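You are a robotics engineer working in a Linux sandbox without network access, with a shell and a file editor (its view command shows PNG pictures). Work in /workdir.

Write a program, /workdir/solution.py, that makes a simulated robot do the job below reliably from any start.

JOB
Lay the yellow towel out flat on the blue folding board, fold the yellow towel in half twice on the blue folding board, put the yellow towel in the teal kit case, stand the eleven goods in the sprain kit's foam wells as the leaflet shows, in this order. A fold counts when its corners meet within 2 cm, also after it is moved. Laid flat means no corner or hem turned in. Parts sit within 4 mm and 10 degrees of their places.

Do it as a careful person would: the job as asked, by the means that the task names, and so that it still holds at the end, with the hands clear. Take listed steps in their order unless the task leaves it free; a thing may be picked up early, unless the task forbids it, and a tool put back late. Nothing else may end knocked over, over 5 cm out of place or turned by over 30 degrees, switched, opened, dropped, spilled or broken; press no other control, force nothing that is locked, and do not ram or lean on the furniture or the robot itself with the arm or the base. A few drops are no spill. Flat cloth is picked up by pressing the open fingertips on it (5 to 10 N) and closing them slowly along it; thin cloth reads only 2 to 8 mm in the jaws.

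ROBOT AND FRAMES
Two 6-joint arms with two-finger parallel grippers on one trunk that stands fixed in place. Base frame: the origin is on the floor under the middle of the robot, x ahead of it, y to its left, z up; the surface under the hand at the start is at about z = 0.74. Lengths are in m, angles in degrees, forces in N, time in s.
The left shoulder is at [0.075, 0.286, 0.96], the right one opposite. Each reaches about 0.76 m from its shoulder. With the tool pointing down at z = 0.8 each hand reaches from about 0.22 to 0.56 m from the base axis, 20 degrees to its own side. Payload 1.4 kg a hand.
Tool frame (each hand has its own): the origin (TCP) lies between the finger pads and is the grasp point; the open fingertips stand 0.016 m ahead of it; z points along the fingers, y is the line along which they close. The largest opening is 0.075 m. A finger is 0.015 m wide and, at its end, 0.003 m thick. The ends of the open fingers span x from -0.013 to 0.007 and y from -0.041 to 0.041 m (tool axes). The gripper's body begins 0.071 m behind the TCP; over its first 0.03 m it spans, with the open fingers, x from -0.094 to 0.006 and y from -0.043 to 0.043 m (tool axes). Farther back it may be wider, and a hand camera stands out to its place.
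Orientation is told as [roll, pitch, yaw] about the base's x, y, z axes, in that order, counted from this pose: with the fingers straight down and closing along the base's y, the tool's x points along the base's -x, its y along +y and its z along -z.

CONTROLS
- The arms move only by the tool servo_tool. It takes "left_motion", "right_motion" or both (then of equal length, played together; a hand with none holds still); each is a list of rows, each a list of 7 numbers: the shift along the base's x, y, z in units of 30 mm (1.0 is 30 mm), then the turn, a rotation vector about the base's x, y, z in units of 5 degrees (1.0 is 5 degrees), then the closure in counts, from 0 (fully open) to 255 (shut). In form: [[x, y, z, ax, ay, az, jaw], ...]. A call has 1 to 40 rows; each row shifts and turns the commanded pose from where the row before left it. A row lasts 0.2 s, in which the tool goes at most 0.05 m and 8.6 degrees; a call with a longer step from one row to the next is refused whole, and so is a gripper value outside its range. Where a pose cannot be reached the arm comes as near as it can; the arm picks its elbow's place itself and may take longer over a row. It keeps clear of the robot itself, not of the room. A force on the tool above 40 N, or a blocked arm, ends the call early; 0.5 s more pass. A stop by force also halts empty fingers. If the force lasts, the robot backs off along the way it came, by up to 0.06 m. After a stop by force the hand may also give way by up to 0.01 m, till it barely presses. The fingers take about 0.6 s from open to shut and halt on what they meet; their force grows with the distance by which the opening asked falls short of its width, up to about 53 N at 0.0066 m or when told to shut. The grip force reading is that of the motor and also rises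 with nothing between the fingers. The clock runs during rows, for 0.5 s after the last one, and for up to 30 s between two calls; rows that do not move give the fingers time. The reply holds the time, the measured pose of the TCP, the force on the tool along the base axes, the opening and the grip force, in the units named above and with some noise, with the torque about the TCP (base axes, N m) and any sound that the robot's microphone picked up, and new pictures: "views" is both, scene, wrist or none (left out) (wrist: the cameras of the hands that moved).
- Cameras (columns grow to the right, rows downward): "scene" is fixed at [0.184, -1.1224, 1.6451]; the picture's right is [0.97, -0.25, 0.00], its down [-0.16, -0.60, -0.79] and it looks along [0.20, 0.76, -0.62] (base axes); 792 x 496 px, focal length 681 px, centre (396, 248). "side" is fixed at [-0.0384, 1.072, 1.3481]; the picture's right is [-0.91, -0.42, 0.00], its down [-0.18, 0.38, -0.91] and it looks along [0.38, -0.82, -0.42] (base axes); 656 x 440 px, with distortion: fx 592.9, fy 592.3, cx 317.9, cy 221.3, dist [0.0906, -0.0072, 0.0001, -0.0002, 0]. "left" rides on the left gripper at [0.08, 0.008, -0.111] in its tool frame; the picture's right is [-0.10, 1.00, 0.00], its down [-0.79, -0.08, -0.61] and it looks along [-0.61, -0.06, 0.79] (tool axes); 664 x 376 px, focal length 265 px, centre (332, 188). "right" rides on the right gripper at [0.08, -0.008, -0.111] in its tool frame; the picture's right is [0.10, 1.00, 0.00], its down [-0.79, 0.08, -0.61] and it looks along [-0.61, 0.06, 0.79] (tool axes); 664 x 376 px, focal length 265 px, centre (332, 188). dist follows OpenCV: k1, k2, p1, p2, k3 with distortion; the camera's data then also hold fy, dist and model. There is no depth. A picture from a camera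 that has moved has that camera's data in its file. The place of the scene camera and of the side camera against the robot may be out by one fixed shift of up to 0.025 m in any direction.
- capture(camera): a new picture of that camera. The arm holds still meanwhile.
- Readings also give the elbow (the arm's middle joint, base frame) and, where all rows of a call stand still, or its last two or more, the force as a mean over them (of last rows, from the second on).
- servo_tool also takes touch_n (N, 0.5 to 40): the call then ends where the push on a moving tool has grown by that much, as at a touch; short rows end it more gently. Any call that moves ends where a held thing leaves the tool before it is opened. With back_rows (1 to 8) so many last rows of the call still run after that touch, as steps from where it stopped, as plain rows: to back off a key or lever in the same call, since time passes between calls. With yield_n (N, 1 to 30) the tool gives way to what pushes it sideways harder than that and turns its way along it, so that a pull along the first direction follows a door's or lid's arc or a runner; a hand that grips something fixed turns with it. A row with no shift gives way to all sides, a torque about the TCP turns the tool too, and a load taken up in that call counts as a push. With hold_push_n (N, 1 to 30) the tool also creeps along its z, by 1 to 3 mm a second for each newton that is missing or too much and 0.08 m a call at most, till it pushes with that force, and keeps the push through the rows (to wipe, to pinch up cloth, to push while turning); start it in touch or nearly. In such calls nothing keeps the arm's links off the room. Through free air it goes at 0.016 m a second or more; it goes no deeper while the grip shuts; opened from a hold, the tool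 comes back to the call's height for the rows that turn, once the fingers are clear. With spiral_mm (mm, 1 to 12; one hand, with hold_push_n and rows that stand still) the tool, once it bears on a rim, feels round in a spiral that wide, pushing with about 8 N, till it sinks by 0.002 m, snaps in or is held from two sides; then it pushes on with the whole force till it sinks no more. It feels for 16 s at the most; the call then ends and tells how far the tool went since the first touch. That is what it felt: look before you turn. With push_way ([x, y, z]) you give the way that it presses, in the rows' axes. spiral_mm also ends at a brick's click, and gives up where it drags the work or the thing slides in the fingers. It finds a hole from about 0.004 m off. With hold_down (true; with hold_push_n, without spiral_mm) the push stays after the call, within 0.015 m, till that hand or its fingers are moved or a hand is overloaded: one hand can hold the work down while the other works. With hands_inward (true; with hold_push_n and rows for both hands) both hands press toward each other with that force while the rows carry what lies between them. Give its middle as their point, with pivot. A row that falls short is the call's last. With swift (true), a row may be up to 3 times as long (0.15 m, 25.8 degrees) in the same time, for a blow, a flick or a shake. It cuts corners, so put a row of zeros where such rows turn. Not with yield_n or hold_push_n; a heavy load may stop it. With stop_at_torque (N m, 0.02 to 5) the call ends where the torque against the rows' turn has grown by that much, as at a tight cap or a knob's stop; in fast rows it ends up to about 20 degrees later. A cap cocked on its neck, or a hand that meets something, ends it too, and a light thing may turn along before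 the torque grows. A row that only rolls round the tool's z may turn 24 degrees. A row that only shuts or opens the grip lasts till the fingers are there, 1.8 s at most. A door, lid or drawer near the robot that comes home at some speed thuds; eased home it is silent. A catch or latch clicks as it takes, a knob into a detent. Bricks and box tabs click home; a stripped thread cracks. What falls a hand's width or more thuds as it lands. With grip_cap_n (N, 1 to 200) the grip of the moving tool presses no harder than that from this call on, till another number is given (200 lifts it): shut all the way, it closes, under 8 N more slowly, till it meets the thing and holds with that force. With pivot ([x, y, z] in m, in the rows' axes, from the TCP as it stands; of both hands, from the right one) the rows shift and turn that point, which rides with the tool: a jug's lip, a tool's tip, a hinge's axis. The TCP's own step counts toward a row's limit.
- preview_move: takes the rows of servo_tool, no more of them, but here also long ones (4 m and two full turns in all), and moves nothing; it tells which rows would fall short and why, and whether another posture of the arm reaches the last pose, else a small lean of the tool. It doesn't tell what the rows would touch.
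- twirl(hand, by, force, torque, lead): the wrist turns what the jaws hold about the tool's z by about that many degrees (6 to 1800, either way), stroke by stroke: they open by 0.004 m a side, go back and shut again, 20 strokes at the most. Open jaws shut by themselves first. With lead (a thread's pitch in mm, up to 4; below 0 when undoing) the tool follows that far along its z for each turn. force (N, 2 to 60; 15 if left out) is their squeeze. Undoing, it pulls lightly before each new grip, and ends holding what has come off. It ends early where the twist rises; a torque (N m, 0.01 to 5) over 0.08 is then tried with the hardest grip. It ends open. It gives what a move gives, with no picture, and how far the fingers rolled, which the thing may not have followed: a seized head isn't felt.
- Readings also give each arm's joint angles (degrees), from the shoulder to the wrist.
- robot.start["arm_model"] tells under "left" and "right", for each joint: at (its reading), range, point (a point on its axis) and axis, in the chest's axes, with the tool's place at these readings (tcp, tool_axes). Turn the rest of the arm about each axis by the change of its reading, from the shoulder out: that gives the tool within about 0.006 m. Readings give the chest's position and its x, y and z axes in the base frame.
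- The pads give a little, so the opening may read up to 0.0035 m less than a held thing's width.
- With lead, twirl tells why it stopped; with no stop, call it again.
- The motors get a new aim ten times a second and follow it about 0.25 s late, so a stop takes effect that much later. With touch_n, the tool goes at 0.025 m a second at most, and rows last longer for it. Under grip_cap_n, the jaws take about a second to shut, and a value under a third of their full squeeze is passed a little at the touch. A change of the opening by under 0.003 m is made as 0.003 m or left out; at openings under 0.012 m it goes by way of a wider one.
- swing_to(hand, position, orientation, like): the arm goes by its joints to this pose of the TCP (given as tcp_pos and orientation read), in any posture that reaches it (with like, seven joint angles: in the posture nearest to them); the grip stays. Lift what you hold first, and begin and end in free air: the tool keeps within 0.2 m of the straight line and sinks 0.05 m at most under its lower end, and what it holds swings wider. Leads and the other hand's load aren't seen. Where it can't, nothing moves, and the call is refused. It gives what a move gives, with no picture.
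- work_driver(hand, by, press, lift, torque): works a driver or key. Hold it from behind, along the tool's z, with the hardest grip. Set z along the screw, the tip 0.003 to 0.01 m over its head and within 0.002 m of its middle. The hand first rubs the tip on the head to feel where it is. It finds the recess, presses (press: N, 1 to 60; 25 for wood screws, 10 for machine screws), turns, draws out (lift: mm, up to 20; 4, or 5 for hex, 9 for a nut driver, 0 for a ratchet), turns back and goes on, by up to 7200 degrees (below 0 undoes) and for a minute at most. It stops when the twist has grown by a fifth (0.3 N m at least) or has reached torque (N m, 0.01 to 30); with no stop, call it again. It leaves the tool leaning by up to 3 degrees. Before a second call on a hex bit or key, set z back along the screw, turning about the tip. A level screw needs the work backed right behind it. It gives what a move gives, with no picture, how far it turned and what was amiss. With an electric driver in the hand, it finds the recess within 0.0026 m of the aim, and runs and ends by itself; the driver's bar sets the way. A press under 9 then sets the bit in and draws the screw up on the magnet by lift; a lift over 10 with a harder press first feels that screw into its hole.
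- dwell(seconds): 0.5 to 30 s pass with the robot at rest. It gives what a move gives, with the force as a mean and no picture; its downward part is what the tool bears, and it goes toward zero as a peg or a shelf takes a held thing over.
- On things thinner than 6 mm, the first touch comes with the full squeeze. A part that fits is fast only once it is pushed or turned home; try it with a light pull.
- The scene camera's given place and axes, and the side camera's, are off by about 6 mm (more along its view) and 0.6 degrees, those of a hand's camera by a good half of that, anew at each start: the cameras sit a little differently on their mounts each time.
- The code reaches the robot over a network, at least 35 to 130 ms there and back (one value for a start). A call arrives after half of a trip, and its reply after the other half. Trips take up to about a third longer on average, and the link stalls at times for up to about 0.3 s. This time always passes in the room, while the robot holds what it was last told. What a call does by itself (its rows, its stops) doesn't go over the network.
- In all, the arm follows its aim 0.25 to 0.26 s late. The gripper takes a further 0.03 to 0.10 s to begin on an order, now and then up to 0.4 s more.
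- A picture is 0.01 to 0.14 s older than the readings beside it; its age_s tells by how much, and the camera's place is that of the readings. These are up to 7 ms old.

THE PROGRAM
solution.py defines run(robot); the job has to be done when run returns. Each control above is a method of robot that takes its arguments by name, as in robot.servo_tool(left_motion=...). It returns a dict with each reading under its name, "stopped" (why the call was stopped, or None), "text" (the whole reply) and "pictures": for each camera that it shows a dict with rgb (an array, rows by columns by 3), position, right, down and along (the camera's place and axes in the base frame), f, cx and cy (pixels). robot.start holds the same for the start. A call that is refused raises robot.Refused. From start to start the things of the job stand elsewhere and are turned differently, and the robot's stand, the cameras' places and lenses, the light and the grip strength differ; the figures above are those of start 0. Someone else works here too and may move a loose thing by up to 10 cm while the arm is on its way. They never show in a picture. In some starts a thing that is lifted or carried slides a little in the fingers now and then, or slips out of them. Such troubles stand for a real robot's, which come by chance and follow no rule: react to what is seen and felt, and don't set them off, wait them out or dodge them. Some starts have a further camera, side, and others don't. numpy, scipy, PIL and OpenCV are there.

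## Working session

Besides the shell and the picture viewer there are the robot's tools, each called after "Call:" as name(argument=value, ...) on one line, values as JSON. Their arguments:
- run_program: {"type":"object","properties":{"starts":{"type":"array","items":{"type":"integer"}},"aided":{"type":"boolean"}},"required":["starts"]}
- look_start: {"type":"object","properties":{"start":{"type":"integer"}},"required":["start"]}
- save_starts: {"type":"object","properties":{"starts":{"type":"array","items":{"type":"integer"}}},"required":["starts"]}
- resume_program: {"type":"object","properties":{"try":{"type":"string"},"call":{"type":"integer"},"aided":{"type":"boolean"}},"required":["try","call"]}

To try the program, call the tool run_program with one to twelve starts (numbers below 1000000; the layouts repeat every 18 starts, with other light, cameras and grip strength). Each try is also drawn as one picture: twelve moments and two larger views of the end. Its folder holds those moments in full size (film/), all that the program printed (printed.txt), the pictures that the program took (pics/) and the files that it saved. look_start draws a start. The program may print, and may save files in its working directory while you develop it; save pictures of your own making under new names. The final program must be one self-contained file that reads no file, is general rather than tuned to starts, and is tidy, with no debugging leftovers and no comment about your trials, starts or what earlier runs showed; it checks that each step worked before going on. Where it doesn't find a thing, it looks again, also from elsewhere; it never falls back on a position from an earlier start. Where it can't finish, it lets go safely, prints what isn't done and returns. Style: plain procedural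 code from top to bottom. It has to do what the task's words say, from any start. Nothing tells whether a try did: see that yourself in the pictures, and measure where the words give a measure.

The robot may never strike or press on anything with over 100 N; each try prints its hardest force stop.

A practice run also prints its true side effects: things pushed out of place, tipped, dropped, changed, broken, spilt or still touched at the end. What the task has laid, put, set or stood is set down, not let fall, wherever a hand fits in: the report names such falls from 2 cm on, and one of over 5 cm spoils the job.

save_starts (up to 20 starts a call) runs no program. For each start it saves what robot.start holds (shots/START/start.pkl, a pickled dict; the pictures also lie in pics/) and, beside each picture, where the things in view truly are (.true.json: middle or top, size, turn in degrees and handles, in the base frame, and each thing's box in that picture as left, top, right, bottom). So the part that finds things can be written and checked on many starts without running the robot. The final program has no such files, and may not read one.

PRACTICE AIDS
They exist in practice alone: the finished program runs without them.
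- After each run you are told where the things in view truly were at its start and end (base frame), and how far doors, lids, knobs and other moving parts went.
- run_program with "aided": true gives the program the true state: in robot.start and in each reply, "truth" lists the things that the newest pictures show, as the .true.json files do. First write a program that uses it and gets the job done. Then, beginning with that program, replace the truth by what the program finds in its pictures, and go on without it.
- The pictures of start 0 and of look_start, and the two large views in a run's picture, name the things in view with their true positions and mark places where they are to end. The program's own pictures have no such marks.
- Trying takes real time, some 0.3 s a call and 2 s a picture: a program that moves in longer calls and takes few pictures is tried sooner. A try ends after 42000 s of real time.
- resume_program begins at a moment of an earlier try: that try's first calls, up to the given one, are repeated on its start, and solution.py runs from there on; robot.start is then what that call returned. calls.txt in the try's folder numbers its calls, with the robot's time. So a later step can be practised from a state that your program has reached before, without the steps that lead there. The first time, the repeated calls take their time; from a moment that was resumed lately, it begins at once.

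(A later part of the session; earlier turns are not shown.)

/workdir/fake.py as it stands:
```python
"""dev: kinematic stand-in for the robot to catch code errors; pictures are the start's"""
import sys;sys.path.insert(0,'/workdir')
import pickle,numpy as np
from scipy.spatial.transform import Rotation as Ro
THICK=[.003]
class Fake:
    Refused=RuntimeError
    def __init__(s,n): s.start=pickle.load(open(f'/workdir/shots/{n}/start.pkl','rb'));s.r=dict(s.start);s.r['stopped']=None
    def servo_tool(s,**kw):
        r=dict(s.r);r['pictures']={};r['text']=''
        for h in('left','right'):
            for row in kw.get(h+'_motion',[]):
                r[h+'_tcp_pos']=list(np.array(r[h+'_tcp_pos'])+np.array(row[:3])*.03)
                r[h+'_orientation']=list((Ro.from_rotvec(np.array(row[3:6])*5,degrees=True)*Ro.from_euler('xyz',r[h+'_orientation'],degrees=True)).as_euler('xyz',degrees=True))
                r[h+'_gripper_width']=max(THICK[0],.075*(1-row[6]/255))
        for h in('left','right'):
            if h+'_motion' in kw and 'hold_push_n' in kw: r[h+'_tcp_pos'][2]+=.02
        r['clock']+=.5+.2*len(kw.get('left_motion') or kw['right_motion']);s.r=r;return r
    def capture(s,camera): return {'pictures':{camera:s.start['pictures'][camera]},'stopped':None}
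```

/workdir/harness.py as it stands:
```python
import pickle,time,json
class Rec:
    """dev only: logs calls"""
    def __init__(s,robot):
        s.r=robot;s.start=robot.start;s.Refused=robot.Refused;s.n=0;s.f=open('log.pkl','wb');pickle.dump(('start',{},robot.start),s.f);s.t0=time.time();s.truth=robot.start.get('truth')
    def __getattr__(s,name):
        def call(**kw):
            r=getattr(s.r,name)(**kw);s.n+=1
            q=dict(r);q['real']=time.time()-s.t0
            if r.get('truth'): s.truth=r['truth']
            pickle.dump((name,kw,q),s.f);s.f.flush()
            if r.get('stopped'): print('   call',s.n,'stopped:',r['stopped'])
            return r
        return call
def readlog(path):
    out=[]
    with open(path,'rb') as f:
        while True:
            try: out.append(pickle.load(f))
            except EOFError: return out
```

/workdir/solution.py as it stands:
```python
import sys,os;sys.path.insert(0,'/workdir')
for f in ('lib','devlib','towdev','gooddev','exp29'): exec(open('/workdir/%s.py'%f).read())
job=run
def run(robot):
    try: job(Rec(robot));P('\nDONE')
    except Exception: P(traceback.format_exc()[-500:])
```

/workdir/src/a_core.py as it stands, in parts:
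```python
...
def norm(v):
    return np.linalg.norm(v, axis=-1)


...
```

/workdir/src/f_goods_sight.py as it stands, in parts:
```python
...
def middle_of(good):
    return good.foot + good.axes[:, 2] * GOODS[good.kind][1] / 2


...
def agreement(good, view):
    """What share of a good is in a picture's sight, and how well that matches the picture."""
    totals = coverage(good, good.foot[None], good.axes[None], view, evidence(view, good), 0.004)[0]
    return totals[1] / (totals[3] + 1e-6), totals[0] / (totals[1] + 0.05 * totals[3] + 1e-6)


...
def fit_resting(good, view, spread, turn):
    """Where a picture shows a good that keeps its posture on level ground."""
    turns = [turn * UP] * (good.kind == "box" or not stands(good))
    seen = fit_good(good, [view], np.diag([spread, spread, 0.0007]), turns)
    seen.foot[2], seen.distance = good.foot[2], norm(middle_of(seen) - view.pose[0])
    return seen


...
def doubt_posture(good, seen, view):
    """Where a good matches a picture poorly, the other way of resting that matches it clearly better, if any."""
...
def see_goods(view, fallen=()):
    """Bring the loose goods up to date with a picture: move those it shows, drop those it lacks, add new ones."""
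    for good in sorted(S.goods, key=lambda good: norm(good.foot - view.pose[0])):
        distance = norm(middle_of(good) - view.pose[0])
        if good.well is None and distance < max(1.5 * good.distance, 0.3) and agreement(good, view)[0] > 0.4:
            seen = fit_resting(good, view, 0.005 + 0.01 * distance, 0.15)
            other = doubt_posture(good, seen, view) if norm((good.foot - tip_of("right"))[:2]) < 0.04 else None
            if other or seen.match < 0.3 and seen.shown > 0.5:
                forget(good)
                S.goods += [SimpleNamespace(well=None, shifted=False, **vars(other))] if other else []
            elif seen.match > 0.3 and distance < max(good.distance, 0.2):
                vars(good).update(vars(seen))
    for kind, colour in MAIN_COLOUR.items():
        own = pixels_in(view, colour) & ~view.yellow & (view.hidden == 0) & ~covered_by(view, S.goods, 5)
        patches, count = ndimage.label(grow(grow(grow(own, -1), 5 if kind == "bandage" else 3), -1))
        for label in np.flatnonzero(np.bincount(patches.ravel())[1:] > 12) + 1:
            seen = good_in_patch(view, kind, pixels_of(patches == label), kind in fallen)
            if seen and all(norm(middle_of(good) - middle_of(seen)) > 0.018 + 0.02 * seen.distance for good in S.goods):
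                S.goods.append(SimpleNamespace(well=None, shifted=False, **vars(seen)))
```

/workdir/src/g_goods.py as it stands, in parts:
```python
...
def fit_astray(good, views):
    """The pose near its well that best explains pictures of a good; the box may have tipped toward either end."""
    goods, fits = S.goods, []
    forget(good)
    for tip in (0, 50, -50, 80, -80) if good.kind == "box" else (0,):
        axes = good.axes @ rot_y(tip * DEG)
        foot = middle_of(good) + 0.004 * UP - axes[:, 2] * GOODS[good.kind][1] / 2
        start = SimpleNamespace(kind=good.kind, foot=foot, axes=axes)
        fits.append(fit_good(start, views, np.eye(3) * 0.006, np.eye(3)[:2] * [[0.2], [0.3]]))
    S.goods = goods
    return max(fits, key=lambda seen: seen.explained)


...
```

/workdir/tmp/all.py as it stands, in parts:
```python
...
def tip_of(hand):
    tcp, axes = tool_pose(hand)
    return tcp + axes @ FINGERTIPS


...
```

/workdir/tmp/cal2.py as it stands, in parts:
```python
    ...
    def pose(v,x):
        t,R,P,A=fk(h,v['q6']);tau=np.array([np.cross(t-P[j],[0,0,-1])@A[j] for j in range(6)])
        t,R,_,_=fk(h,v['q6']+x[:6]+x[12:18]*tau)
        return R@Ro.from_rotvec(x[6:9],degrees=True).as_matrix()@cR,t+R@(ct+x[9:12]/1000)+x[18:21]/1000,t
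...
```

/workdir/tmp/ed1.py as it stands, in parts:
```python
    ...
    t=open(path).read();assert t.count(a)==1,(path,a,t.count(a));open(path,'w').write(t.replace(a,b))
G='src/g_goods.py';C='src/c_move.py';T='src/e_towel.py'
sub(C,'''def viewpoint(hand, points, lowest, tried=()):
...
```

```bash
cd /workdir; ls runs | tail -15; ls runs/029_start77 | head -30; head -c 1500 runs/029_start77/calls.txt; echo; cat devlib.py | head -80; nproc; free -g; df -h /workdir | tail -1
```

```text
028_start74
028_start75
028_start76
029_start77
029_start78
029_start79
029_start80
029_start81
029_start82
029_start83
029_start84
029_start85
029_start86
029_start87
029_start88
calls.txt
dev.txt
film.png
g001.pkl
g002.pkl
g003.pkl
g004.pkl
g005.pkl
g006.pkl
g007.pkl
g008.pkl
g009.pkl
g010.pkl
g011.pkl
g012.pkl
g013.pkl
g014.pkl
g015.pkl
g016.pkl
g017.pkl
g018.pkl
g019.pkl
g020.pkl
g021.pkl
g022.pkl
g023.pkl
g024.pkl
g025.pkl
g026.pkl
g027.pkl
1 4.5 s servo_tool
2 8.0 s servo_tool
3 8.1 s capture
4 10.1 s servo_tool
5 10.3 s capture
6 15.3 s servo_tool
7 15.4 s capture
8 20.4 s servo_tool
9 20.5 s capture
10 24.2 s servo_tool
11 24.4 s capture
12 32.8 s servo_tool
13 33.0 s capture
14 35.2 s servo_tool
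15 36.8 s servo_tool
16 38.8 s servo_tool
17 43.8 s servo_tool
18 44.0 s capture
19 45.5 s servo_tool
20 46.6 s servo_tool
21 51.6 s servo_tool
22 51.7 s capture
23 52.8 s servo_tool
24 54.1 s servo_tool
25 55.5 s servo_tool
26 57.5 s servo_tool
27 57.7 s capture
28 63.6 s servo_tool
29 63.7 s capture
30 66.1 s servo_tool
31 68.0 s servo_tool
32 70.0 s servo_tool
33 77.9 s servo_tool
34 78.0 s capture
35 80.2 s servo_tool
36 87.6 s servo_tool
37 87.8 s capture
38 89.1 s servo_tool
39 90.3 s servo_tool
40 91.8 s servo_tool
41 93.8 s servo_tool
42 93.9 s capture
43 100.9 s servo_tool
44 101.0 s capture
45 103.5 s servo_tool
46 105.2 s servo_tool
47 107.0 s servo_tool
48 112.2 s servo_tool
49 112.3 s capture
50 113.7 s servo_tool
51 120.3 s servo_tool
52 120.5 s capture
53 121.8 s servo_tool
54 123.0 s servo_tool
55 124.4 s servo_tool
56 126.3 s servo_tool
57 126.4 s capture
58 131.5 s servo_tool
59 131.7 s capture
60 134.1 s servo_tool
61 135.7 s servo_tool
62 137.8 s servo_tool
63 142.9 s servo_tool
64 143.1 s capture
65 144.8 s servo_tool
66 149.4 s servo_tool
67 149.6 s capture
68 150.8 s servo_tool
69 152.0 s servo_tool
70 153.4 s servo_tool
71 155.2 s servo_tool
72 155.4 s capture
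73 164.3 s servo_tool
74 164.4 s 
import sys,os,pickle,traceback
from harness import *
np.set_printoptions(precision=3,suppress=True,linewidth=220)
F=open('dev.txt','w') if '/runs/' in os.getcwd() else sys.stdout
def P(*a): print(*a,file=F,flush=True)
def start_no(): return int(os.getcwd().split('start')[-1].split('_')[0])
def true_towel():
    T=[t for t in (S.robot.truth or []) if 'towel' in t['name']]
    return T[0] if T else None
def map_image(shape,marks=(),T=None,title=''):
    g=level_grid(from_frame(S.x[CASE],BAY_MIDDLE) if 'bay' in title else S.x[BOARD],.23,.0015)[::-1,::-1];im=np.zeros(g.shape[:2]+(3,),np.float32)
    for v in shape.views[::-1]:
        uv=project(v,at_height(g,BOARD_Z+.002));m=in_sight(v,uv);im[m]=sample(v.rgb,uv)[m]
    im=np.ascontiguousarray(im.astype(np.uint8));px=lambda p:tuple(np.round((g[0,0]-np.asarray(p)[:2])[::-1]/.0015).astype(int).tolist())
    for p,c in zip(shape.outline[::2],shape.clear[::2]): cv2.circle(im,px(p),0,(0,255,0) if c else (255,0,255))
    for p in marks: cv2.drawMarker(im,px(p),(255,255,255),0,9)
    if T:
        for k,p in enumerate(T['own_corners']): cv2.circle(im,px(p),4,(255,0,0));cv2.putText(im,'%d:%d'%(k,p[2]*1000-746),tuple(np.array(px(p))+5),0,.35,(255,255,255))
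    cv2.putText(im,title,(3,12),0,.42,(255,80,80));return im
NOTE=[0]
def note(tag,shape=None,marks=()):
    T=true_towel();NOTE[0]+=1
    P(tag,'call',S.robot.n,'t',S.reply['clock'],'real %d'%(time.time()-S.robot.t0),'open',[opening(h) for h in HANDS],'spread %.2f views %s clear %.2f'%(shape.spread,[int(v.located) for v in shape.views],shape.clear.mean()) if shape else '',T and (T['lies_open'],T['own_corners']))
    if shape is not None: cv2.imwrite('m%02d.png'%NOTE[0],map_image(shape,marks,T,'%d %s %s'%(start_no(),tag,T and T['lies_open']))[...,::-1])
def snapshot(path=None):
    d={k:v for k,v in S.__dict__.items() if k!='robot'};d['_truth']=S.robot.truth;d['_n']=S.robot.n
    d['reply']={k:v for k,v in d['reply'].items() if k not in('pictures','arm_model')}
    pickle.dump(d,open(path or 'snap%03d.pkl'%S.robot.n,'wb'));P('snapshot',S.robot.n)
def restore(robot,path):
    S.__dict__.clear();d=pickle.load(open('/workdir/runs/'+path,'rb'));S.robot=robot;robot.truth=d.pop('_truth');robot.n=d.pop('_n');S.__dict__.update(d)
def run_no(): return int(os.path.basename(os.getcwd()).split('_')[0])
def shot(cam,tag):
    p=S.robot.capture(camera=cam)['pictures'][cam];NOTE[0]+=1;im=np.ascontiguousarray(p['rgb'][...,::-1])
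    if cam in HANDS: im=im[68:,178:486]
    cv2.putText(im,'%d %s %s'%(run_no(),cam,tag),(3,12),0,.42,(80,80,255));cv2.imwrite('m%02d.png'%NOTE[0],im)
def corners_true(): return np.array(true_towel()['own_corners'])
def report(tag,hands):
    S.robot.capture(camera='scene')
    P('  ',tag,[(h,np.sort((norm(corners_true()-tip_of(h))*1000).round())[:2],opening(h)) for h in hands])
def gaps(tag,shape):
    C=corners_true();D=norm(C[:,None]-C)*1000
    r=cv2.minAreaRect(shape.outline.astype(np.float32))
    P('GAPS',tag,np.sort(D[np.triu_indices(4,1)]).round(),'xy',np.sort(norm((C[:,None]-C)[...,:2])[np.triu_indices(4,1)]*1000).round()[[1,5]],((C-[0,0,.746])*1000).round().astype(int).tolist(),'rect',np.round(r[1],4),'sides',sides_of(four_corners(shape)))
def resume(robot,snap,n=None):
    restore(robot,snap);take_readings(robot.start)
    if n: robot.n=n
    for h in HANDS:
        S.aim[h]=forward(h,S.q[h]);S.doubt[h][:,0,0]+=(2*DEG)**2;S.jaw[h]=OPEN if opening(h)>.07 else opening(h) if opening(h)>.012 else 0
def wide(cam,tag):
    p=S.robot.capture(camera=cam)['pictures'][cam];NOTE[0]+=1;im=np.ascontiguousarray(p['rgb'][...,::-1])
    im=im[100:300,232:432] if cam in HANDS else im
    im=cv2.resize(im,(308,308),interpolation=cv2.INTER_CUBIC)
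    cv2.putText(im,'%d %s %s'%(run_no(),cam,tag),(3,12),0,.42,(80,80,255));cv2.imwrite('m%02d.png'%NOTE[0],im)
def watch(cam,point,half,tag):
    v=make_view(cam,S.robot.capture(camera=cam)['pictures'][cam]);NOTE[0]+=1
    uv=project(v,np.asarray(point,float));r=max(half*v.f/norm(point-v.pose[0]),12)
    im=cv2.resize(cv2.getRectSubPix(v.rgb,(int(2*r),int(2*r)),tuple(uv.tolist())),(308,308),interpolation=cv2.INTER_CUBIC).clip(0,255).astype(np.uint8)[...,::-1].copy()
    cv2.putText(im,'%d %s %s'%(run_no(),cam,tag),(3,12),0,.42,(80,80,255));cv2.imwrite('m%02d.png'%NOTE[0],im)
def full(cam,tag):
    p=S.robot.capture(camera=cam)['pictures'][cam];NOTE[0]+=1;im=cv2.resize(np.ascontiguousarray(p['rgb'][:300,150:514,::-1]),(308,308),interpolation=cv2.INTER_AREA)
    cv2.putText(im,'%d %s %s'%(run_no(),cam,tag),(3,12),0,.42,(80,80,255));cv2.imwrite('m%02d.png'%NOTE[0],im)
2
               total        used        free      shared  buff/cache   available
Mem:               3           0           3           0           0           3
Swap:              0           0           0
/dev/vda        252G   11G   71G  14% /
```

```bash
cd /workdir; cat lib.py; cat towdev.py; cat gooddev.py; cat tmp/dry.py | head -60
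```

```text
import glob
SRC=''.join(open(f).read() for f in sorted(glob.glob('/workdir/src/[a-y]_*.py')))
open('/workdir/tmp/all.py','w').write(SRC)
exec(compile(SRC,'/workdir/tmp/all.py','exec'))
import os,sys
if '/runs/' not in os.getcwd() and os.path.exists('/workdir/tmp/a.png'): os.remove('/workdir/tmp/a.png')
# dev wrappers for the towel: log every survey / pinch / miss with the truth. Logging never raises.
import re,contextlib
LIMIT=[125*60]
@contextlib.contextmanager
def safe():
    try: yield
    except Exception: P('DEVERR',traceback.format_exc()[-300:].replace('\n',' '))
def slim(v): return dict(camera=v.camera,rgb=v.rgb.astype(np.uint8),pose=v.pose,f=v.f,centre=v.centre,hidden=v.hidden>0,located=getattr(v,'located',0),gain=(cv2.GaussianBlur(v.rgb,(0,0),.7)[100,300]+2)/v.shade[100,300])
def xygap():
    C=corners_true();D=norm((C[:,None]-C)[...,:2])*1000;return np.sort(D[np.triu_indices(4,1)]).round().astype(int)
def CT(): return ((corners_true()-[0,0,.746])*1000).round().astype(int).tolist()
def wrapper(name):
    def deco(f):
        old=globals()[name];globals()[name]=lambda *a,**k:f(old,*a,**k)
    return deco
DEV=SimpleNamespace(stage=-1,n=0,flip=None,mid=[])
@wrapper('survey_towel')
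def _(old,hand,points,layers=1,wanted=None):
    if wanted is None and layers==1 and time.time()-S.robot.t0>LIMIT[0]: raise Stuck('dev time')
    shape=old(hand,points,layers,wanted)
    with safe():
        T=true_towel();NOTE[0]+=1;tag=('tail' if hand=='right' else 'apex') if wanted else 'bay' if layers==4 and shape.outline[:,1].mean()<S.x[BOARD][1]-.2 else 'L%d'%layers
        r=cv2.minAreaRect(shape.outline.astype(np.float32))
        P('\n[%s m%d c%d t%d r%d sp%.2f/%s v%s]'%(tag,NOTE[0],S.robot.n,S.reply['clock'],(time.time()-S.robot.t0)/60,shape.spread,T['lies_open'],''.join(str(int(v.located)) for v in shape.views)),*((xygap()[[1,5]],CT(),np.round(r[1],3)) if layers>1 else ()))
        cv2.imwrite('m%02d.png'%NOTE[0],map_image(shape,[c.point for c in corners_of(shape) if c.clean],T,'%d.%d %s %s'%(start_no(),NOTE[0],tag,T['lies_open']))[...,::-1])
        if wanted is None:
            extra=[]
            if False:
                for i in (2,1)[:1+(layers==2)]:
                    c=four_corners(shape)[i].point
                    with safe(): extra.append(slim(look_at('left',at_height(patch(c,.04),BOARD_Z+.015),BOARD_Z+.085,[])))
            pickle.dump(dict(views=[slim(v) for v in shape.views],extra=extra,T=T,x=S.x,layers=layers,size=getattr(S,'size',None)),open('s%02d.pkl'%NOTE[0],'wb'));snapshot('snap%03d.pkl'%S.robot.n) if layers>1 or shape.spread>.94 else 0
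    return shape
@wrapper('press_and_close')
def _(old,grips):
    old(grips)
    with safe(): P('close',*['%s %.1f t%d s%d,%d z%d'%(h[0],opening(h)*1000,np.arccos(-g.pose[1][2,2])/DEG,*to_frame(np.r_[g.spot,heading_of(g.inward)],g.tip)*1000,(g.tip[2]-BOARD_Z)*1000) for h,g in grips.items()])
@wrapper('pinch')
def _(old,grips):
    with safe(): P('before',CT())
    old(grips)
    with safe(): S.robot.capture(camera='scene');P('after',CT());P('held',*['%s %.1f d%s'%(h[0],opening(h)*1000,np.sort((norm(corners_true()-tip_of(h))*1000).round().astype(int))[:2]) for h in grips])
@wrapper('give_up_grips')
def _(old):
    DEV.flip=None
    with safe():
        if sys.exc_info()[1]: P('MISSED',sys.exc_info()[1],(S.reply['stopped'] or '')[:70],re.findall(r'out of reach[^\n]*',S.reply['text'])[:1],[opening(h) for h in HANDS])
    old()
@wrapper('flip')
def _(old,grips,goals,layers,offset):
    with safe(): P('flip',layers,[(h[0],(g.corner*1000).round(),((g.spot-g.corner)*1000).round(),(goals[h].point*1000).round()) for h,g in grips.items()])
    DEV.flip=goals;DEV.mid=[];old(grips,goals,layers,offset)
@wrapper('let_go')
def _(old,hands,sweep=(0,0)):
    if DEV.flip:
        with safe(): S.robot.capture(camera='scene')
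        with safe(): P('end',[(h[0],(tip_of(h)*1000).round(),(DEV.flip[h].point*1000).round()) for h in hands if h in DEV.flip],CT())
        P('mid',DEV.mid);DEV.flip=None
    old(hands,sweep)
@wrapper('corner_in')
def _(old,view,corner,layers=1,within=.03):
    r=old(view,corner,layers,within)
    with safe():
        if DEV.flip: DEV.mid.append((view.camera[0],r and (r.point*1000).round().tolist(),CT()))
    return r
@wrapper('top_corner')
def _(old,view,corner,layers):
    r=old(view,corner,layers)
    with safe():
        DEV.n+=1;pickle.dump(dict(view=slim(view),T=true_towel(),x=S.x,point=corner.point,axis=corner.axis,layers=layers,top=r),open('h%02d.pkl'%DEV.n,'wb'))
        C=corners_true();C=C[np.argsort(norm(C[:,:2]-corner.point))[:layers]];C=to_frame(np.r_[corner.point,corner.axis],C[np.argsort(C[:,2])])
        P('top h%d'%DEV.n,None if r is None else (r*1000).round(),'true %d'%(norm(C[:,None]-C).max()*1000),(C*1000).round().astype(int).tolist())
    return r
@wrapper('corner_gap')
def _(old,shape,index,layers):
    r=old(shape,index,layers);P('gap %.1f'%(r*1000));return r
@wrapper('has_reached')
def _(old,stage,shape):
    r=old(stage,shape)
    with safe():
        if stage>0: P('stage',stage,bool(r))
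    if stage==3 and r and DEV.__dict__.get('force',0)>0: DEV.force-=1;P('FORCED');return False
    return r
@wrapper('look')
def _(old,camera):
    DEV.view=old(camera);return DEV.view
# dev wrappers for the goods
DEVG=SimpleNamespace(n=0,case=None,limit=205*60)
def T_case(): return [t for t in (S.robot.truth or []) if t['name']=='teal kit case' and 'centre' in t]
def mine(p): return at_height(from_frame(np.r_[S.x[CASE][:2],S.x[BOARD][2]],np.array(p[:2])-DEVG.case),p[2])
def mm(v): return str((np.asarray(v)*1000).round().astype(int).tolist()).replace(', ',',')
def W(*a): print(*a,end=' ',file=F,flush=True)
def true_of(good,within=.03):
    if DEVG.case is None: return None
    c=middle_of(good);T=[t for t in S.robot.truth if t['name'].endswith(good.kind) and norm(mine(t['centre'])-c)<within]
    return min(T,key=lambda t:norm(mine(t['centre'])-c)) if T else None
def err(good,within=.03):
    t=true_of(good,within);return '?' if t is None else mm(middle_of(good)-mine(t['centre']))+'%d/%d'%(np.arccos(min(good.axes[2,2],1))/DEG,t['tilt'])
@wrapper('look_at_goods')
def _(old):
    view=old();DEVG.n+=1;f=sys._getframe(2);tag=f.f_code.co_name
    if T_case(): DEVG.case=np.array(T_case()[0]['centre'][:2])
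    pickle.dump(dict(view=slim(view),tag=tag,T=S.robot.truth,x=S.x,goods=S.goods,target=S.held,tool=tool_pose('right'),width=opening('right'),filled=S.filled,case_seen=view.case_seen,call=S.robot.n),open('g%03d.pkl'%DEVG.n,'wb'));return view
@wrapper('see_goods')
def _(old,view,fallen=()):
    before=list(S.goods);old(view,fallen);new=[g for g in S.goods if not any(g is b for b in before)];gone=[g for g in before if not any(g is b for b in S.goods)]
    if not S.handled: W('s%d+%d'%(DEVG.n,len(new)));new=[g for g in new if DEVG.case is not None and true_of(g,.008) is None]
    for g in new: W('NEW%d'%DEVG.n,g.kind,mm(g.foot[:2]),err(g),'m%.2f'%g.match)
    for g in gone: W('GONE%d'%DEVG.n,g.kind,mm(g.foot[:2]),err(g))
@wrapper('plan_for')
def _(old,index):
    if time.time()-S.robot.t0>DEVG.limit: raise Stuck('dev time')
    p=old(index);W('\n%d%s%s t%d c%.1f g%d #%d'%(index,p.good.kind[:3],'*' if p.index is None else '',np.arccos(-p.take[1][2,2])/DEG*np.sign(p.take[1][2,0]),p.cost,DEVG.n+1,S.robot.n));DEVG.good=p.good;return p
@wrapper('work_jaws')
def _(old,widths,**k):
    if 'grip_cap_n' in k: g=DEVG.good;W('see',err(g))
    r=old(widths,**k)
    if 'grip_cap_n' in k: W('w%.0f'%(opening('right')*1000))
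    return r
@wrapper('look_in_hand')
def _(old):
    h=S.held.hold;v=old();W('|%d%d%s'%(v.located,v.case_seen,'' if S.held.hold is not h else 'NOFIT'),err(S.held));return v
@wrapper('has_entered')
def _(old,good,index):
    r=old(good,index);W('in' if r else 'OUT'+mm(good.foot-well_place(index).foot));return r
@wrapper('check_seated')
def _(old,good,view):
    n=DEVG.n;old(good,view);last=len(S.filled)==11 and DEVG.__dict__.get('full');DEVG.full=len(S.filled)==11
    if not last or DEVG.n>n or good.well is None: W('=>',good.kind[:3] if last else '','ok' if good.well is not None else 'LOOSE','+%d'%(DEVG.n-n) if DEVG.n>n else '',err(good),'t%d r%d'%(S.reply['clock'],(time.time()-S.robot.t0)/60))
@wrapper('follow')
def _(old,*a,**k):
    r=old(*a,**k)
    if not r and 'hold_push_n' not in k: W('{#%d %s}'%(S.robot.n,(S.reply['stopped'] or '')[15:70] or re.findall(r'\(row \d+: ([^;]*); short by ([\d.]+)',S.reply['text'])[:1]))
    return r
def _init(self,*a): Exception.__init__(self,*a);W('MISSED(%s)'%a[0])
Missed.__init__=_init
def knock(kind):
    S.search,S.handled,S.missed,S.failed,S.looked_from=np.array([.4,-.3]),False,[],[],[];park('left');find_case('right');find_goods()
    p=min((plan_move(g) for g in S.goods if g.kind==kind),key=lambda p:p.cost);DEVG.good=g=p.good;take(p);spots,c=free_spots(g);rng=np.random.default_rng(start_no())
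    turns=(rot_z(HEADINGS[::2])[:,None]@rot_y(np.array([72*DEG]))[0]@rot_z(HEADINGS[::4])).reshape(-1,3,3)
    feet=spots[:,None]+.035*UP-(turns@(half_size(kind)*UP))
    cost=c[:,None]+hold_costs(g,SimpleNamespace(foot=feet,axes=turns),g.hold,.006)+rng.random(feet.shape[:2])+10*((turns@g.hold[1])[:,2,1])**2
    i,j=np.unravel_index(cost.argmin(),cost.shape);W('knock',cost.min())
    cross_over(pose_at(SimpleNamespace(foot=feet[i,j],axes=turns[j]),g.hold),0);work_jaws({'right':[.07]*4});S.held=None;S.goods=[]
    glide({'right':[shifted(tool_pose('right'),.06*UP)]});cross_over(rest_pose('right'),OPEN)
    old=globals()['find_goods']
    def f(): S.handled=True;globals()['find_goods']=old;old()
    globals()['find_goods']=f
import sys,os,numpy as np,cv2,time;sys.path.insert(0,'/workdir')
import fake
for s in map(int,sys.argv[1:]):
    os.makedirs(f'/workdir/tmp/runs/000_start{s}',exist_ok=True);os.chdir(f'/workdir/tmp/runs/000_start{s}')
    M={'__name__':'m'};exec(compile(open('/workdir/solution.py').read(),'solution.py','exec'),M);S=M['S'];G={'n':0};A=np.array;M['TOWEL_TIME']=700;M['stand_goods']=lambda:0;M['make_view_']=M['make_view']
    def look(cam):
        if cam=='scene': return
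        if 'poly' not in G: G['poly']=S.x[:2]+.09*M['direction'](np.arange(7)*.9)
        v=M['SimpleNamespace'](camera=cam,f=S.lens[cam][0],centre=S.lens[cam][1],located=1,case_seen=1);tcp,ax=M['tool_pose'](cam);pl,tu=M['camera_mount'](cam,S.x);v.pose=(tcp+ax@pl,ax@tu)
        v.hidden=M['hand_outline'](cam,M['opening'](cam));uv=np.stack(np.meshgrid(np.arange(664)+.5,np.arange(376)+.5),-1);xy=M['on_level'](v,uv,.748)[...,:2]
        p=G['poly'];v.yellow=(M['cross'](np.roll(p,-1,0)-p,xy[...,None,:]-p)>0).all(-1);v.blue=v.teal=v.pale=~v.yellow;v.rgb=np.stack([v.yellow*200.]*3,-1);v.shade=v.rgb+1;M['DEV'].view=v;return v
    M['look']=look;lay=M['lay_out']
    def lay_out(ends,hd,way,length,*a,**k):
        r=lay(ends,hd,way,length,*a,**k)
        if len(ends)==1: e=ends['left'];G['poly']=e+A([[0,0],[-.06,-.29],[0,-.35],[.06,-.29]])
        elif way>1: r_,l=ends['right'],ends['left'];G['poly']=A([r_,r_+[.17,.17],l])
        else:
            G['n']+=1;r_=ends['right'];w,d=(.278,.298) if s%2 else (.298,.278);G['poly']=r_+[.031,-.017]+A([[-d,0],[0,0],[0,w],[-d,w]])
            if G['n']==1: p=G['poly'];G['poly']=A([p[0],p[1]-[.05,0],p[1]+[0,.05],p[2],p[3]])
        return r
    M['lay_out']=lay_out
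    def wrapf(name,f):
        old=M[name]
        def new(sh):
            fake.THICK[0]=.014;r=old(sh);G['poly']=f(G['poly'].copy());return r
        M[name]=new
    def f1(p): p[[0,3]]=(p[[0,3]]+p[[1,2]])/2;return p
    def f2(p): p[[0,1]]=(p[[0,1]]+p[[3,2]])/2;return p
    def f3(p): return p-p.mean(0)+M['from_frame'](S.x[M['CASE']],M['BAY_MIDDLE'])
    wrapf('first_fold',f1);wrapf('second_fold',f2);M['watch']=lambda *a:0
    for nm,ff in (('drag',f3),('carry_hem',lambda p:p-p.mean(0)+S.x[:2]+[.01,.03])):
        def mk(old,ff):
            def new(*a): r=old(*a);G['poly']=ff(G['poly'].copy());return r
            return new
        if nm in M: M[nm]=mk(M[nm],ff)
    if 'drag' not in M: wrapf('put_in_case',f3)
    M['true_towel']=lambda:{'own_corners':np.zeros((4,3)).tolist(),'lies_open':0}
    t0=time.time();M['run'](fake.Fake(s));t=open('dev.txt').read();print(s,round(S.reply['clock']),round(time.time()-t0),' '.join(l.split()[0] if l.startswith('[') else l[:90] if not l.startswith('close') else ''.join(l.split()[3::5]) for l in t.split('\n') if l.startswith(('[','MISSED','DONE','close','DEVERR'))),t[-500:] if 'Error' in t else '')
```

```bash
cd /workdir; for d in runs/028_start*; do echo $d $(tail -1 $d/calls.txt) $(grep -o ' t[0-9]* r[0-9]*' $d/dev.txt | tail -1) bay: $(grep -o '^\[bay m[0-9]* c[0-9]* t[0-9]* r[0-9]*' $d/dev.txt | tr '\n' ' ' | sed 's/\[bay m[0-9]* c[0-9]*//g'); done; diff -r src tmp/src_029 | head -80; cat harness.py | head -40
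```

```text
runs/028_start65 554 1206.8 s servo_tool t1196 r164 bay: t523 r82 t813 r129
runs/028_start66 376 805.4 s servo_tool t797 r85 bay: t365 r45
runs/028_start67 343 786.7 s servo_tool t733 r125 bay:
runs/028_start68 407 852.6 s servo_tool t848 r101 bay: t412 r54
runs/028_start69 603 1332.7 s servo_tool t1322 r166 bay: t867 r125
runs/028_start70 375 819.7 s servo_tool t815 r84 bay: t359 r42
runs/028_start71 584 1260.4 s servo_tool t1247 r127 bay: t400 r48
runs/028_start72 356 749.4 s servo_tool t745 r74 bay: t339 r40
runs/028_start73 333 732.7 s servo_tool t724 r70 bay: t311 r37
runs/028_start74 529 1163.1 s servo_tool t1158 r154 bay: t647 r109
runs/028_start75 404 867.2 s servo_tool t860 r91 bay: t380 r45
runs/028_start76 489 1072.3 s servo_tool t1065 r130 bay: t567 r85
diff -r src/b_sight.py tmp/src_029/b_sight.py
5,7d4
< FULL = 251
< 
< 
54,55c51,52
< def table_pixels(view, middle, half):
<     """The colours of the nearly white pixels that show a part of the table."""
---
> def table_colour(view):
>     """The colour of the bare table top in a picture."""
57,71c54,59
<     rgb = sample(view.smooth, uv[outside_box(on_level(view, uv, TABLE_Z)[:, :2] - middle, half) < 0])
<     return rgb[(np.abs(np.log(rgb / rgb[:, 1:2]) - [0, 0, -0.1]) < [0.2, 1, 0.24]).all(1) & (rgb[:, 1] > 70)]
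< 
< 
< def balance(view):
<     """Take a picture's colours against the table's; what is overexposed counts as near to that as it may be."""
<     view.smooth = cv2.GaussianBlur(view.rgb, (0, 0), 0.7) + 2
<     near, whole = table_pixels(view, [0.38, 0.05], [0.18, 0.45]), table_pixels(view, [0.5, 0], [0.3, 0.6])
<     near = near[near.max(1, initial=0) < FULL]
<     near = near[np.argsort(near[:, 1])[len(near) // 2:]]
<     S.tints[view.camera] = np.vstack([S.tints.get(view.camera, [1, 1, 0.9]), near / near[:, 1:2]])[:20000]
<     light = np.percentile(whole[:, 1], 87) if len(whole) > 50 else S.light.get(view.camera, 210)
<     light = np.clip(light, *S.light.setdefault(view.camera, light) * np.array([0.7, 1.4]))
<     shade = view.smooth / np.float32(light * np.percentile(S.tints[view.camera], 30, 0))
<     view.shade = np.where(view.smooth > FULL, shade.max(2, keepdims=True), shade)
---
>     xy = on_level(view, uv, TABLE_Z)[:, :2]
>     rgb = sample(view.rgb, uv[outside_box(xy - [0.5, 0], [0.3, 0.6]) < 0]) + 2
>     rgb = rgb[(np.abs(np.log(rgb / rgb[:, 1:2]) - [0, 0, -0.1]) < [0.16, 1, 0.2]).all(1)]
>     if len(rgb) < 50:
>         return None
>     return np.median(rgb[rgb[:, 1] >= np.percentile(rgb[:, 1], 75)], 0)
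111c99,104
<     balance(view)
---
>     table = table_colour(view)
>     if camera not in S.white:
>         S.white[camera] = table if table is not None else np.array([190.0, 190.0, 170.0])
>     white = S.white[camera]
>     exposure = np.clip(table[1] / white[1], 0.7, 1.4) if table is not None else 1.0
>     view.shade = (cv2.GaussianBlur(view.rgb, (0, 0), 0.7) + 2) / (white * exposure).astype(np.float32)
441c434
<     S.mount, S.lens, S.tints, S.light, S.known, S.fingers_seen, S.filled = {}, {}, {}, {}, set(), set(), set()
---
>     S.mount, S.lens, S.white, S.known, S.fingers_seen, S.filled = {}, {}, {}, set(), set(), set()
diff -r src/f_goods_sight.py tmp/src_029/f_goods_sight.py
90,91d89
<         if colour == "white":
<             own |= view.smooth[..., 1:].min(2) > FULL - 8
203,204c201
<     table = (np.abs(view.warm) < 0.05) & (np.abs(view.cool) < 0.05) & (view.light > 0.45)
<     wanted = 0.65 if good.kind == "roll" else 0.35
---
>     table = (np.abs(view.warm) < 0.05) & (np.abs(view.cool + 0.01) < 0.04) & (view.light > 0.45)
206c203
<             and (ground_under(middle_of(good)) > TABLE_Z or (table | view.teal)[around].sum() > wanted * around.sum()))
---
>             and (ground_under(middle_of(good)) > TABLE_Z or table[around].sum() > 0.35 * around.sum()))
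import pickle,time,json
class Rec:
    """dev only: logs calls"""
    def __init__(s,robot):
        s.r=robot;s.start=robot.start;s.Refused=robot.Refused;s.n=0;s.f=open('log.pkl','wb');pickle.dump(('start',{},robot.start),s.f);s.t0=time.time();s.truth=robot.start.get('truth')
    def __getattr__(s,name):
        def call(**kw):
            r=getattr(s.r,name)(**kw);s.n+=1
            q=dict(r);q['real']=time.time()-s.t0
            if r.get('truth'): s.truth=r['truth']
            pickle.dump((name,kw,q),s.f);s.f.flush()
            if r.get('stopped'): print('   call',s.n,'stopped:',r['stopped'])
            return r
        return call
def readlog(path):
    out=[]
    with open(path,'rb') as f:
        while True:
            try: out.append(pickle.load(f))
            except EOFError: return out
```

```bash
cd /workdir; python3 - <<'E'
import re
p='src/f_goods_sight.py';s=open(p).read()
old='''        distance = norm(middle_of(good) - view.pose[0])
        if good.well is None and distance < max(1.5 * good.distance, 0.3) and agreement(good, view)[0] > 0.4:
            seen = fit_resting(good, view, 0.005 + 0.01 * distance, 0.15)
            other = doubt_posture(good, seen, view) if norm((good.foot - tip_of("right"))[:2]) < 0.04 else None
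            if other or seen.match < 0.3 and seen.shown > 0.5:
'''
new='''        distance = norm(middle_of(good) - view.pose[0])
        shown, match = agreement(good, view) if good.well is None else (0, 0)
        if shown > 0.4 and distance < max(1.5 * good.distance, 0.3):
            seen = fit_resting(good, view, 0.005 + 0.01 * distance, 0.15)
            other = doubt_posture(good, seen, view) if norm((good.foot - tip_of("right"))[:2]) < 0.04 else None
            if other or seen.match < 0.3 and (seen.shown > 0.5 or shown > 0.7 and match < -0.5):
'''
assert old in s;open(p,'w').write(s.replace(old,new))
p='src/g_goods.py';s=open(p).read()
old='''    return max(fits, key=lambda seen: seen.explained)
'''
new='''    return max(fits, key=lambda seen: seen.explained * (seen.axes[2, 2] > -0.3))
'''
assert old in s;open(p,'w').write(s.replace(old,new))
E
cut -c1-150 runs/028_start67/dev.txt | grep -v '^before\|^after\|^$' | head -90; ls runs/028_start67 | head -50 | tr '\n' ' '
```

```text
[L1 m1 c5 t9 r0 sp0.35/0.37 v11]
close l 6.2 t7 s-18,0 z1
held l 3.9 d[42 93]
[tail m2 c18 t48 r5 sp0.35/0.51 v11]
MISSED(the corner is not where it was) MISSED the corner is not where it was  [] [0.0036, 0.0391]
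[L1 m3 c29 t70 r7 sp0.53/0.52 v111]
close l 6.4 t7 s-18,0 z8
held l 6.3 d[ 57 128]
[tail m4 c41 t100 r11 sp0.20/0.51 v1]
close r 5.5 t42 s0,-6 z3
held r 5.0 d[25 86]
[apex m5 c53 t133 r18 sp0.27/0.32 v1]
close l 6.9 t5 s-6,0 z-1
held l 3.9 d[14 68]
[L1 m6 c68 t176 r24 sp0.79/0.81 v11]
close r 5.0 t13 s0,0 z2 l 4.8 t9 s3,0 z0
held r 5.0 d[ 18 181] l 4.8 d[ 13 256]
[L1 m7 c85 t226 r29 sp0.99/0.99 v11]
snapshot 85
close r 2.9 t9 s2,0 z3 l 5.7 t9 s-2,0 z0
held r 2.9 d[ 15 256] l 2.4 d[ 21 256]
flip 1 [('r', array([290.,  87.]), array([30., 10.]), array([587.,  94.])), ('l', array([285., 363.]), array([ 26., -20.]), array([581., 371.]))]
end [('r', array([542., 117., 760.]), array([587.,  94.])), ('l', array([555., 357., 763.]), array([580., 368.]))] [[553, 372, 28], [590, 361, 14], [5
mid [('r', [586.0, 104.0], [[429, 366, 122], [574, 366, 12], [578, 90, 12], [427, 94, 109]]), ('l', [580.0, 367.0], [[429, 366, 122], [574, 366, 12], 
[L2 m8 c109 t276 r35 sp0.48/0.51 v11] [ 11 280] [[589, 367, 12], [593, 362, 8], [565, 88, 12], [563, 99, 17]] [0.283 0.144]
snapshot 109
top h1 [0. 1.] true 6 [[3, -8], [-1, -3]]
gap 7.2
top h2 [-11.   0.] true 11 [[1, -1], [-10, -4]]
gap 13.8
stage 1 True
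close l 8.5 t14 s-12,-1 z2
held l 8.1 d[54 54]
flip 2 [('l', array([566.,  90.]), array([-51.,  55.]), array([590., 370.]))]
end [('l', array([533., 310., 772.]), array([592., 358.]))] [[591, 355, 13], [594, 350, 8], [579, 278, 30], [584, 290, 34]]
mid [('l', [592.0, 359.0], [[591, 355, 12], [594, 350, 8], [567, 205, 84], [572, 217, 99]]), ('l', [593.0, 358.0], [[591, 356, 12], [594, 351, 8], [57
[L4 m9 c132 t319 r40 sp0.26/0.28 v11] [ 6 17] [[591, 355, 7], [595, 351, 4], [599, 353, 16], [596, 368, 12]] [0.146 0.157]
snapshot 132
top h3 [ -1. -12.] true 17 [[-3, -17], [-7, -14], [-4, 0], [1, -15]]
gap 20.6
stage 2 False
stage 1 False
close l 0.0 t19 s-15,0 z10
close l 0.4 t19 s-18,0 z14
close l 0.0 t19 s-14,0 z9
MISSED(the fingers closed on nothing) MISSED the fingers closed on nothing  [] [0.0, 0.075]
{#147 5 (left hand): the held thing left the tool; the comman} 
[L1 m10 c149 t354 r46 sp0.29/0.28 v1]
close l 7.7 t7 s-16,0 z10
held l 7.3 d[119 120]
[tail m11 c162 t384 r51 sp0.24/0.25 v11]
MISSED(the towel hangs too short) MISSED the towel hangs too short  [] [0.0064, 0.075]
[L1 m12 c171 t398 r52 sp0.28/0.28 v111]
close l 3.4 t9 s-8,0 z3
held l 3.4 d[ 5 26]
[tail m13 c186 t429 r62 sp0.85/0.84 v111]
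close r 3.6 t30 s-3,-13 z1
held r 3.5 d[ 24 177]
[apex m14 c198 t460 r74 sp0.46/0.51 v1]
close l 2.8 t9 s-8,0 z1
held l 2.8 d[ 18 171]
[L1 m15 c215 t501 r83 sp0.98/1.0 v11]
snapshot 215
close r 5.0 t11 s-1,2 z2 l 6.4 t9 s-4,1 z1
held r 5.0 d[ 17 240] l 2.7 d[ 24 247]
flip 1 [('r', array([294., 101.]), array([31.,  7.]), array([567.,  77.])), ('l', array([324., 394.]), array([ 24., -24.]), array([597., 368.]))]
end [('r', array([524., 104., 765.]), array([565.,  77.])), ('l', array([568., 358., 761.]), array([597., 367.]))] [[520, 93, 18], [566, 373, 33], [59
mid [('r', [564.0, 81.0], [[419, 93, 97], [457, 377, 121], [591, 365, 9], [561, 71, 3]]), ('l', [597.0, 367.0], [[420, 93, 97], [457, 377, 121], [591,
[L2 m16 c236 t547 r91 sp0.49/0.52 v11] [ 17 305] [[572, 83, 17], [596, 375, 8], [597, 365, 4], [559, 72, 3]] [0.303 0.141]
snapshot 236
top h4 [1. 0.] true 10 [[2, -12], [1, -2]]
gap 12.0
top h5 [-7.  0.] true 17 [[4, -16], [-8, -4]]
gap 17.7
stage 1 True
close l 5.7 t18 s-3,-11 z5
held l 5.7 d[30 55]
MISSED(the fingers did not take all layers) MISSED the fingers did not take all layers  [] [0.0459, 0.075]
[L2 m17 c253 t579 r95 sp0.48/0.52 v11] [ 15 302] [[571, 76, 12], [597, 367, 8], [598, 357, 4], [558, 68, 3]] [0.303 0.136]
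snapshot 253
stage 2 False
top h6 [ 1. -2.] true 10 [[2, -12], [0, -2]]
gap 2.2
top h7 [-6.  2.] true 15 [[4, -14], [-5, -1]]
gap 6.3
stage 1 True
close l 8.5 t18 s-13,-2 z2
held l 8.3 d[43 49]
flip 2 [('l', array([573.,  73.]), array([-50.,  54.]), array([596., 369.]))]
end [('l', array([538., 314., 768.]), array([598., 362.]))] [[585, 292, 28], [603, 363, 8], [604, 353, 5], [570, 284, 26]]
calls.txt dev.txt film.png h01.pkl h02.pkl h03.pkl h04.pkl h05.pkl h06.pkl h07.pkl h08.pkl m01.png m02.png m03.png m04.png m05.png m06.png m07.png m08.png m09.png m10.png m11.png m12.png m13.png m14.png m15.png m16.png m17.png m18.png m19.png m20.png m21.png printed.txt s01.pkl s03.pkl s06.pkl s07.pkl s08.pkl s09.pkl s10.pkl s12.pkl s15.pkl s16.pkl s17.pkl s18.pkl s21.pkl snap085.pkl snap109.pkl snap132.pkl snap215.pkl 
```

```bash
cd /workdir; cat > dev_stub.py <<'E'
import sys,os;sys.path.insert(0,'/workdir')
for f in ('lib','devlib','towdev','gooddev'): exec(open('/workdir/%s.py'%f).read())
job=run
def run(robot):
    try: job(Rec(robot));P('\nDONE')
    except Exception: P(traceback.format_exc()[-500:])
E
cp dev_stub.py solution.py; (timeout 500 python3 tmp/dry.py 3 12 > tmp/o1.txt 2>&1 &) ; timeout 550 python3 tmp/dryg.py 3 2>&1 | tail -c 1500; sleep 5; cut -c1-600 tmp/o1.txt
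```

```text
-9,-4] |11NOFIT ? |11 ? OUT[-9,0,-8] |11 ? |11 ? OUT[0,-9,-9] |11 ? |11 ? OUT[-7,-7,-11] |10 ? MISSED(a good does not go into its well) |11 ? 
1ban t-27 c0.6 g538 #1777 see ? w42 |11 ? |11 ? OUT[-8,6,-4] |11 ? |11 ? OUT[5,-8,-4] |11 ? |11 ? OUT[-9,0,-7] |11 ? |11 ? OUT[-1,-9,-6] |11 ? |11 ? OUT[-8,-5,-11] |11 ? |11 ? OUT[-8,4,-4] MISSED(a good does not go into its well) |11 ? 
1ban t-27 c0.6 g553 #1825 see ? w42 |10 ? |11 ? |11 ? OUT[7,-7,-4] |11 ? |11 ? OUT[-9,-2,-8] |11 ? |11 ? OUT[0,-9,-5] |11 ? |11 ? OUT[-7,-6,-10] |11 ? |11 ? OUT[4,-10,-7] MISSED(a good does not go into its well) |11NOFIT ? 
1ban t-27 c0.6 g567 #1872 see ? w42 |10 ? |11 ? |11 ? OUT[-7,6,-4] |11 ? |11 ? OUT[-10,-2,-5] |11 ? |11 ? OUT[-1,-8,-8] |11 ? |11 ? OUT[-7,-6,-8] |11 ? |11 ? OUT[-6,5,-4] MISSED(a good does not go into its well) |11 ? 
1ban t-27 c0.6 g581 #1919 see ? w42 |11 ? |11 ? OUT[5,-9,-4] |11 ? |11 ? OUT[-10,-1,-10] |11 ? |11 ? OUT[-1,-8,-6] |11 ? |11NOFIT ? OUT[-8,-5,-10] |11 ? |11 ? OUT[6,-8,-5] |11 ? |11 ? OUT[-8,5,-3] MISSED(a good does not go into its well) |11 ? 
1ban t-27 c0.6 g596 #1967 see ? w42 |11 ? |10 ? OUT[-9,-2,-8] |10 ? |11NOFIT ? |11 ? OUT[0,-8,-7] |10 ? |11 ? |11 ? OUT[-6,-7,-10] |10 ? MISSED(a good does not go into its well) |11NOFIT ? 
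1ban t-27 c0.6 g608 #2012 see ? w42 |11 ? |11 ? OUT[-9,6,-5] |11 ? |11 ? OUT[5,-6,-4] |11 ? |11 ? OUT[-10,1,-9] |11 ? |11 ? OUT[3,-11,-6] |11 ? |11 ? OUT[-9,-4,-11] |10 ? MISSED(a good does not go into its well) |11 ? 
DONE
 90.1130940914154
3 240 11 [L1 t20t9 [L1 t18t9 [L2 t9 [L4 t13 [bay DONE 
12 245 11 [L1 t7 [tail t9 [apex t9 [L1 t9t9 [L1 t9t9 [L2 t9 [L4 t13 [bay DONE 
```

```bash
cd /workdir; sed -n 128,190p src/b_sight.py; python3 -m pyflakes --version 2>&1 | head -1
```

```text
# ------------------------------------------------------------------------------------------- calibration
# One Kalman filter holds the places of the board and the case, each arm's joint errors and camera mount,
# and the scene camera's error. Every picture of the board's or the case's edges refines it.

BOARD, CASE = slice(0, 3), slice(3, 6)
PART = {"left": slice(6, 28), "right": slice(28, 50), "scene": slice(50, 56)}
OFFSET, BACKLASH, DROOP, SHIFT = slice(0, 6), slice(6, 12), 12, slice(13, 16)
MOUNT_TURN, MOUNT_SHIFT = slice(16, 19), slice(19, 22)
ARM_MEAN = np.r_[np.zeros(6), np.array([-0.05, -0.05, 0, -0.2, -0.15, -0.25, 0.6]) * DEG, np.zeros(9)]
ARM_SPREAD = np.r_[np.array([0.7, 0.7, 0.7, 3.5, 2.5, 4, 0.1, 0.1, 0.15, 0.2, 0.2, 0.2, 0.5]) * DEG,
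                   [0.005] * 3, [0.45 * DEG] * 3, [0.004] * 3]
SCENE_SPREAD = np.r_[[0.7 * DEG] * 3, [0.016] * 3]
SLACK = np.r_[np.array([0.1, 0.12, 0.15, 0.25, 0.25, 0.25]) * DEG, [0.0007] * 3]
FINGER = np.array([[x, y, z] for z, low, thick in ((0.016, -0.006, 0.003), (-0.013, -0.026, 0.011),
                                                   (-0.04, -0.07, 0.026), (-0.062, -0.094, 0.028))
                   for x, y in ((0.007, 0), (0.005, thick), (low, 0), (low, 0.003))])
PALM = np.array([[x, y, z] for z, y0 in ((-0.057, 0.036), (-0.072, 0.046), (-0.1, 0.046))
                 for x in (0.006, -0.094) for y in (-y0, y0)])
FINGER_EDGES = np.array([[(-0.023, 0.0002, -0.008), (-0.010, 0.0002, 0.010)],
                         [(0.0058, 0.0008, 0.0156), (0.0058, 0.0022, 0.0156)],
                         [(0.006, 0.0036, 0.013), (0.006, 0.0068, -0.006)]])


def joint_errors(part, q, play):
    droop = part[DROOP] * np.cos(q[..., 1:4].sum(-1, keepdims=True)) * np.eye(6)[3]
    return part[OFFSET] + part[BACKLASH] * play + droop


def real_pose(hand, part, q, play, slack):
    tcp, axes = forward(hand, q + joint_errors(part, q, play) + slack)
    return tcp + part[SHIFT], axes


def camera_mount(hand, x):
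    part = x[PART[hand]]
    return S.mount[hand][0] + part[MOUNT_SHIFT], turn_of(part[MOUNT_TURN]) @ S.mount[hand][1]


def camera_pose(view, x, slack):
    part = x[PART[view.camera]]
    if view.camera not in HANDS:
        place, axes = S.mount[view.camera]
        return place + part[3:], turn_of(part[:3]) @ axes
    tcp, axes = real_pose(view.camera, part, view.q, view.play, slack[:6])
    place, turn = camera_mount(view.camera, x)
    return tcp + axes @ place + slack[6:], axes @ turn


def given_pose(picture):
    axes = Rotation.from_matrix(np.c_[picture["right"], picture["down"], picture["along"]]).as_matrix()
    return np.array(picture["position"]), axes


def rectangle_edges(middle, half, count, extent):
    """Points and outward normals along a rectangle's sides."""
    along = np.linspace(-extent, extent, count)[:, None]
    normals = np.array([[1, 0], [-1, 0], [0, 1], [0, -1]])
    points = [middle + (normal + along * normal[::-1]) * half for normal in normals]
    return np.vstack(points), np.repeat(normals, count, 0)


def well_edges(kind, middle):
    if kind == "box":
python3.13: No module named pyflakes
```

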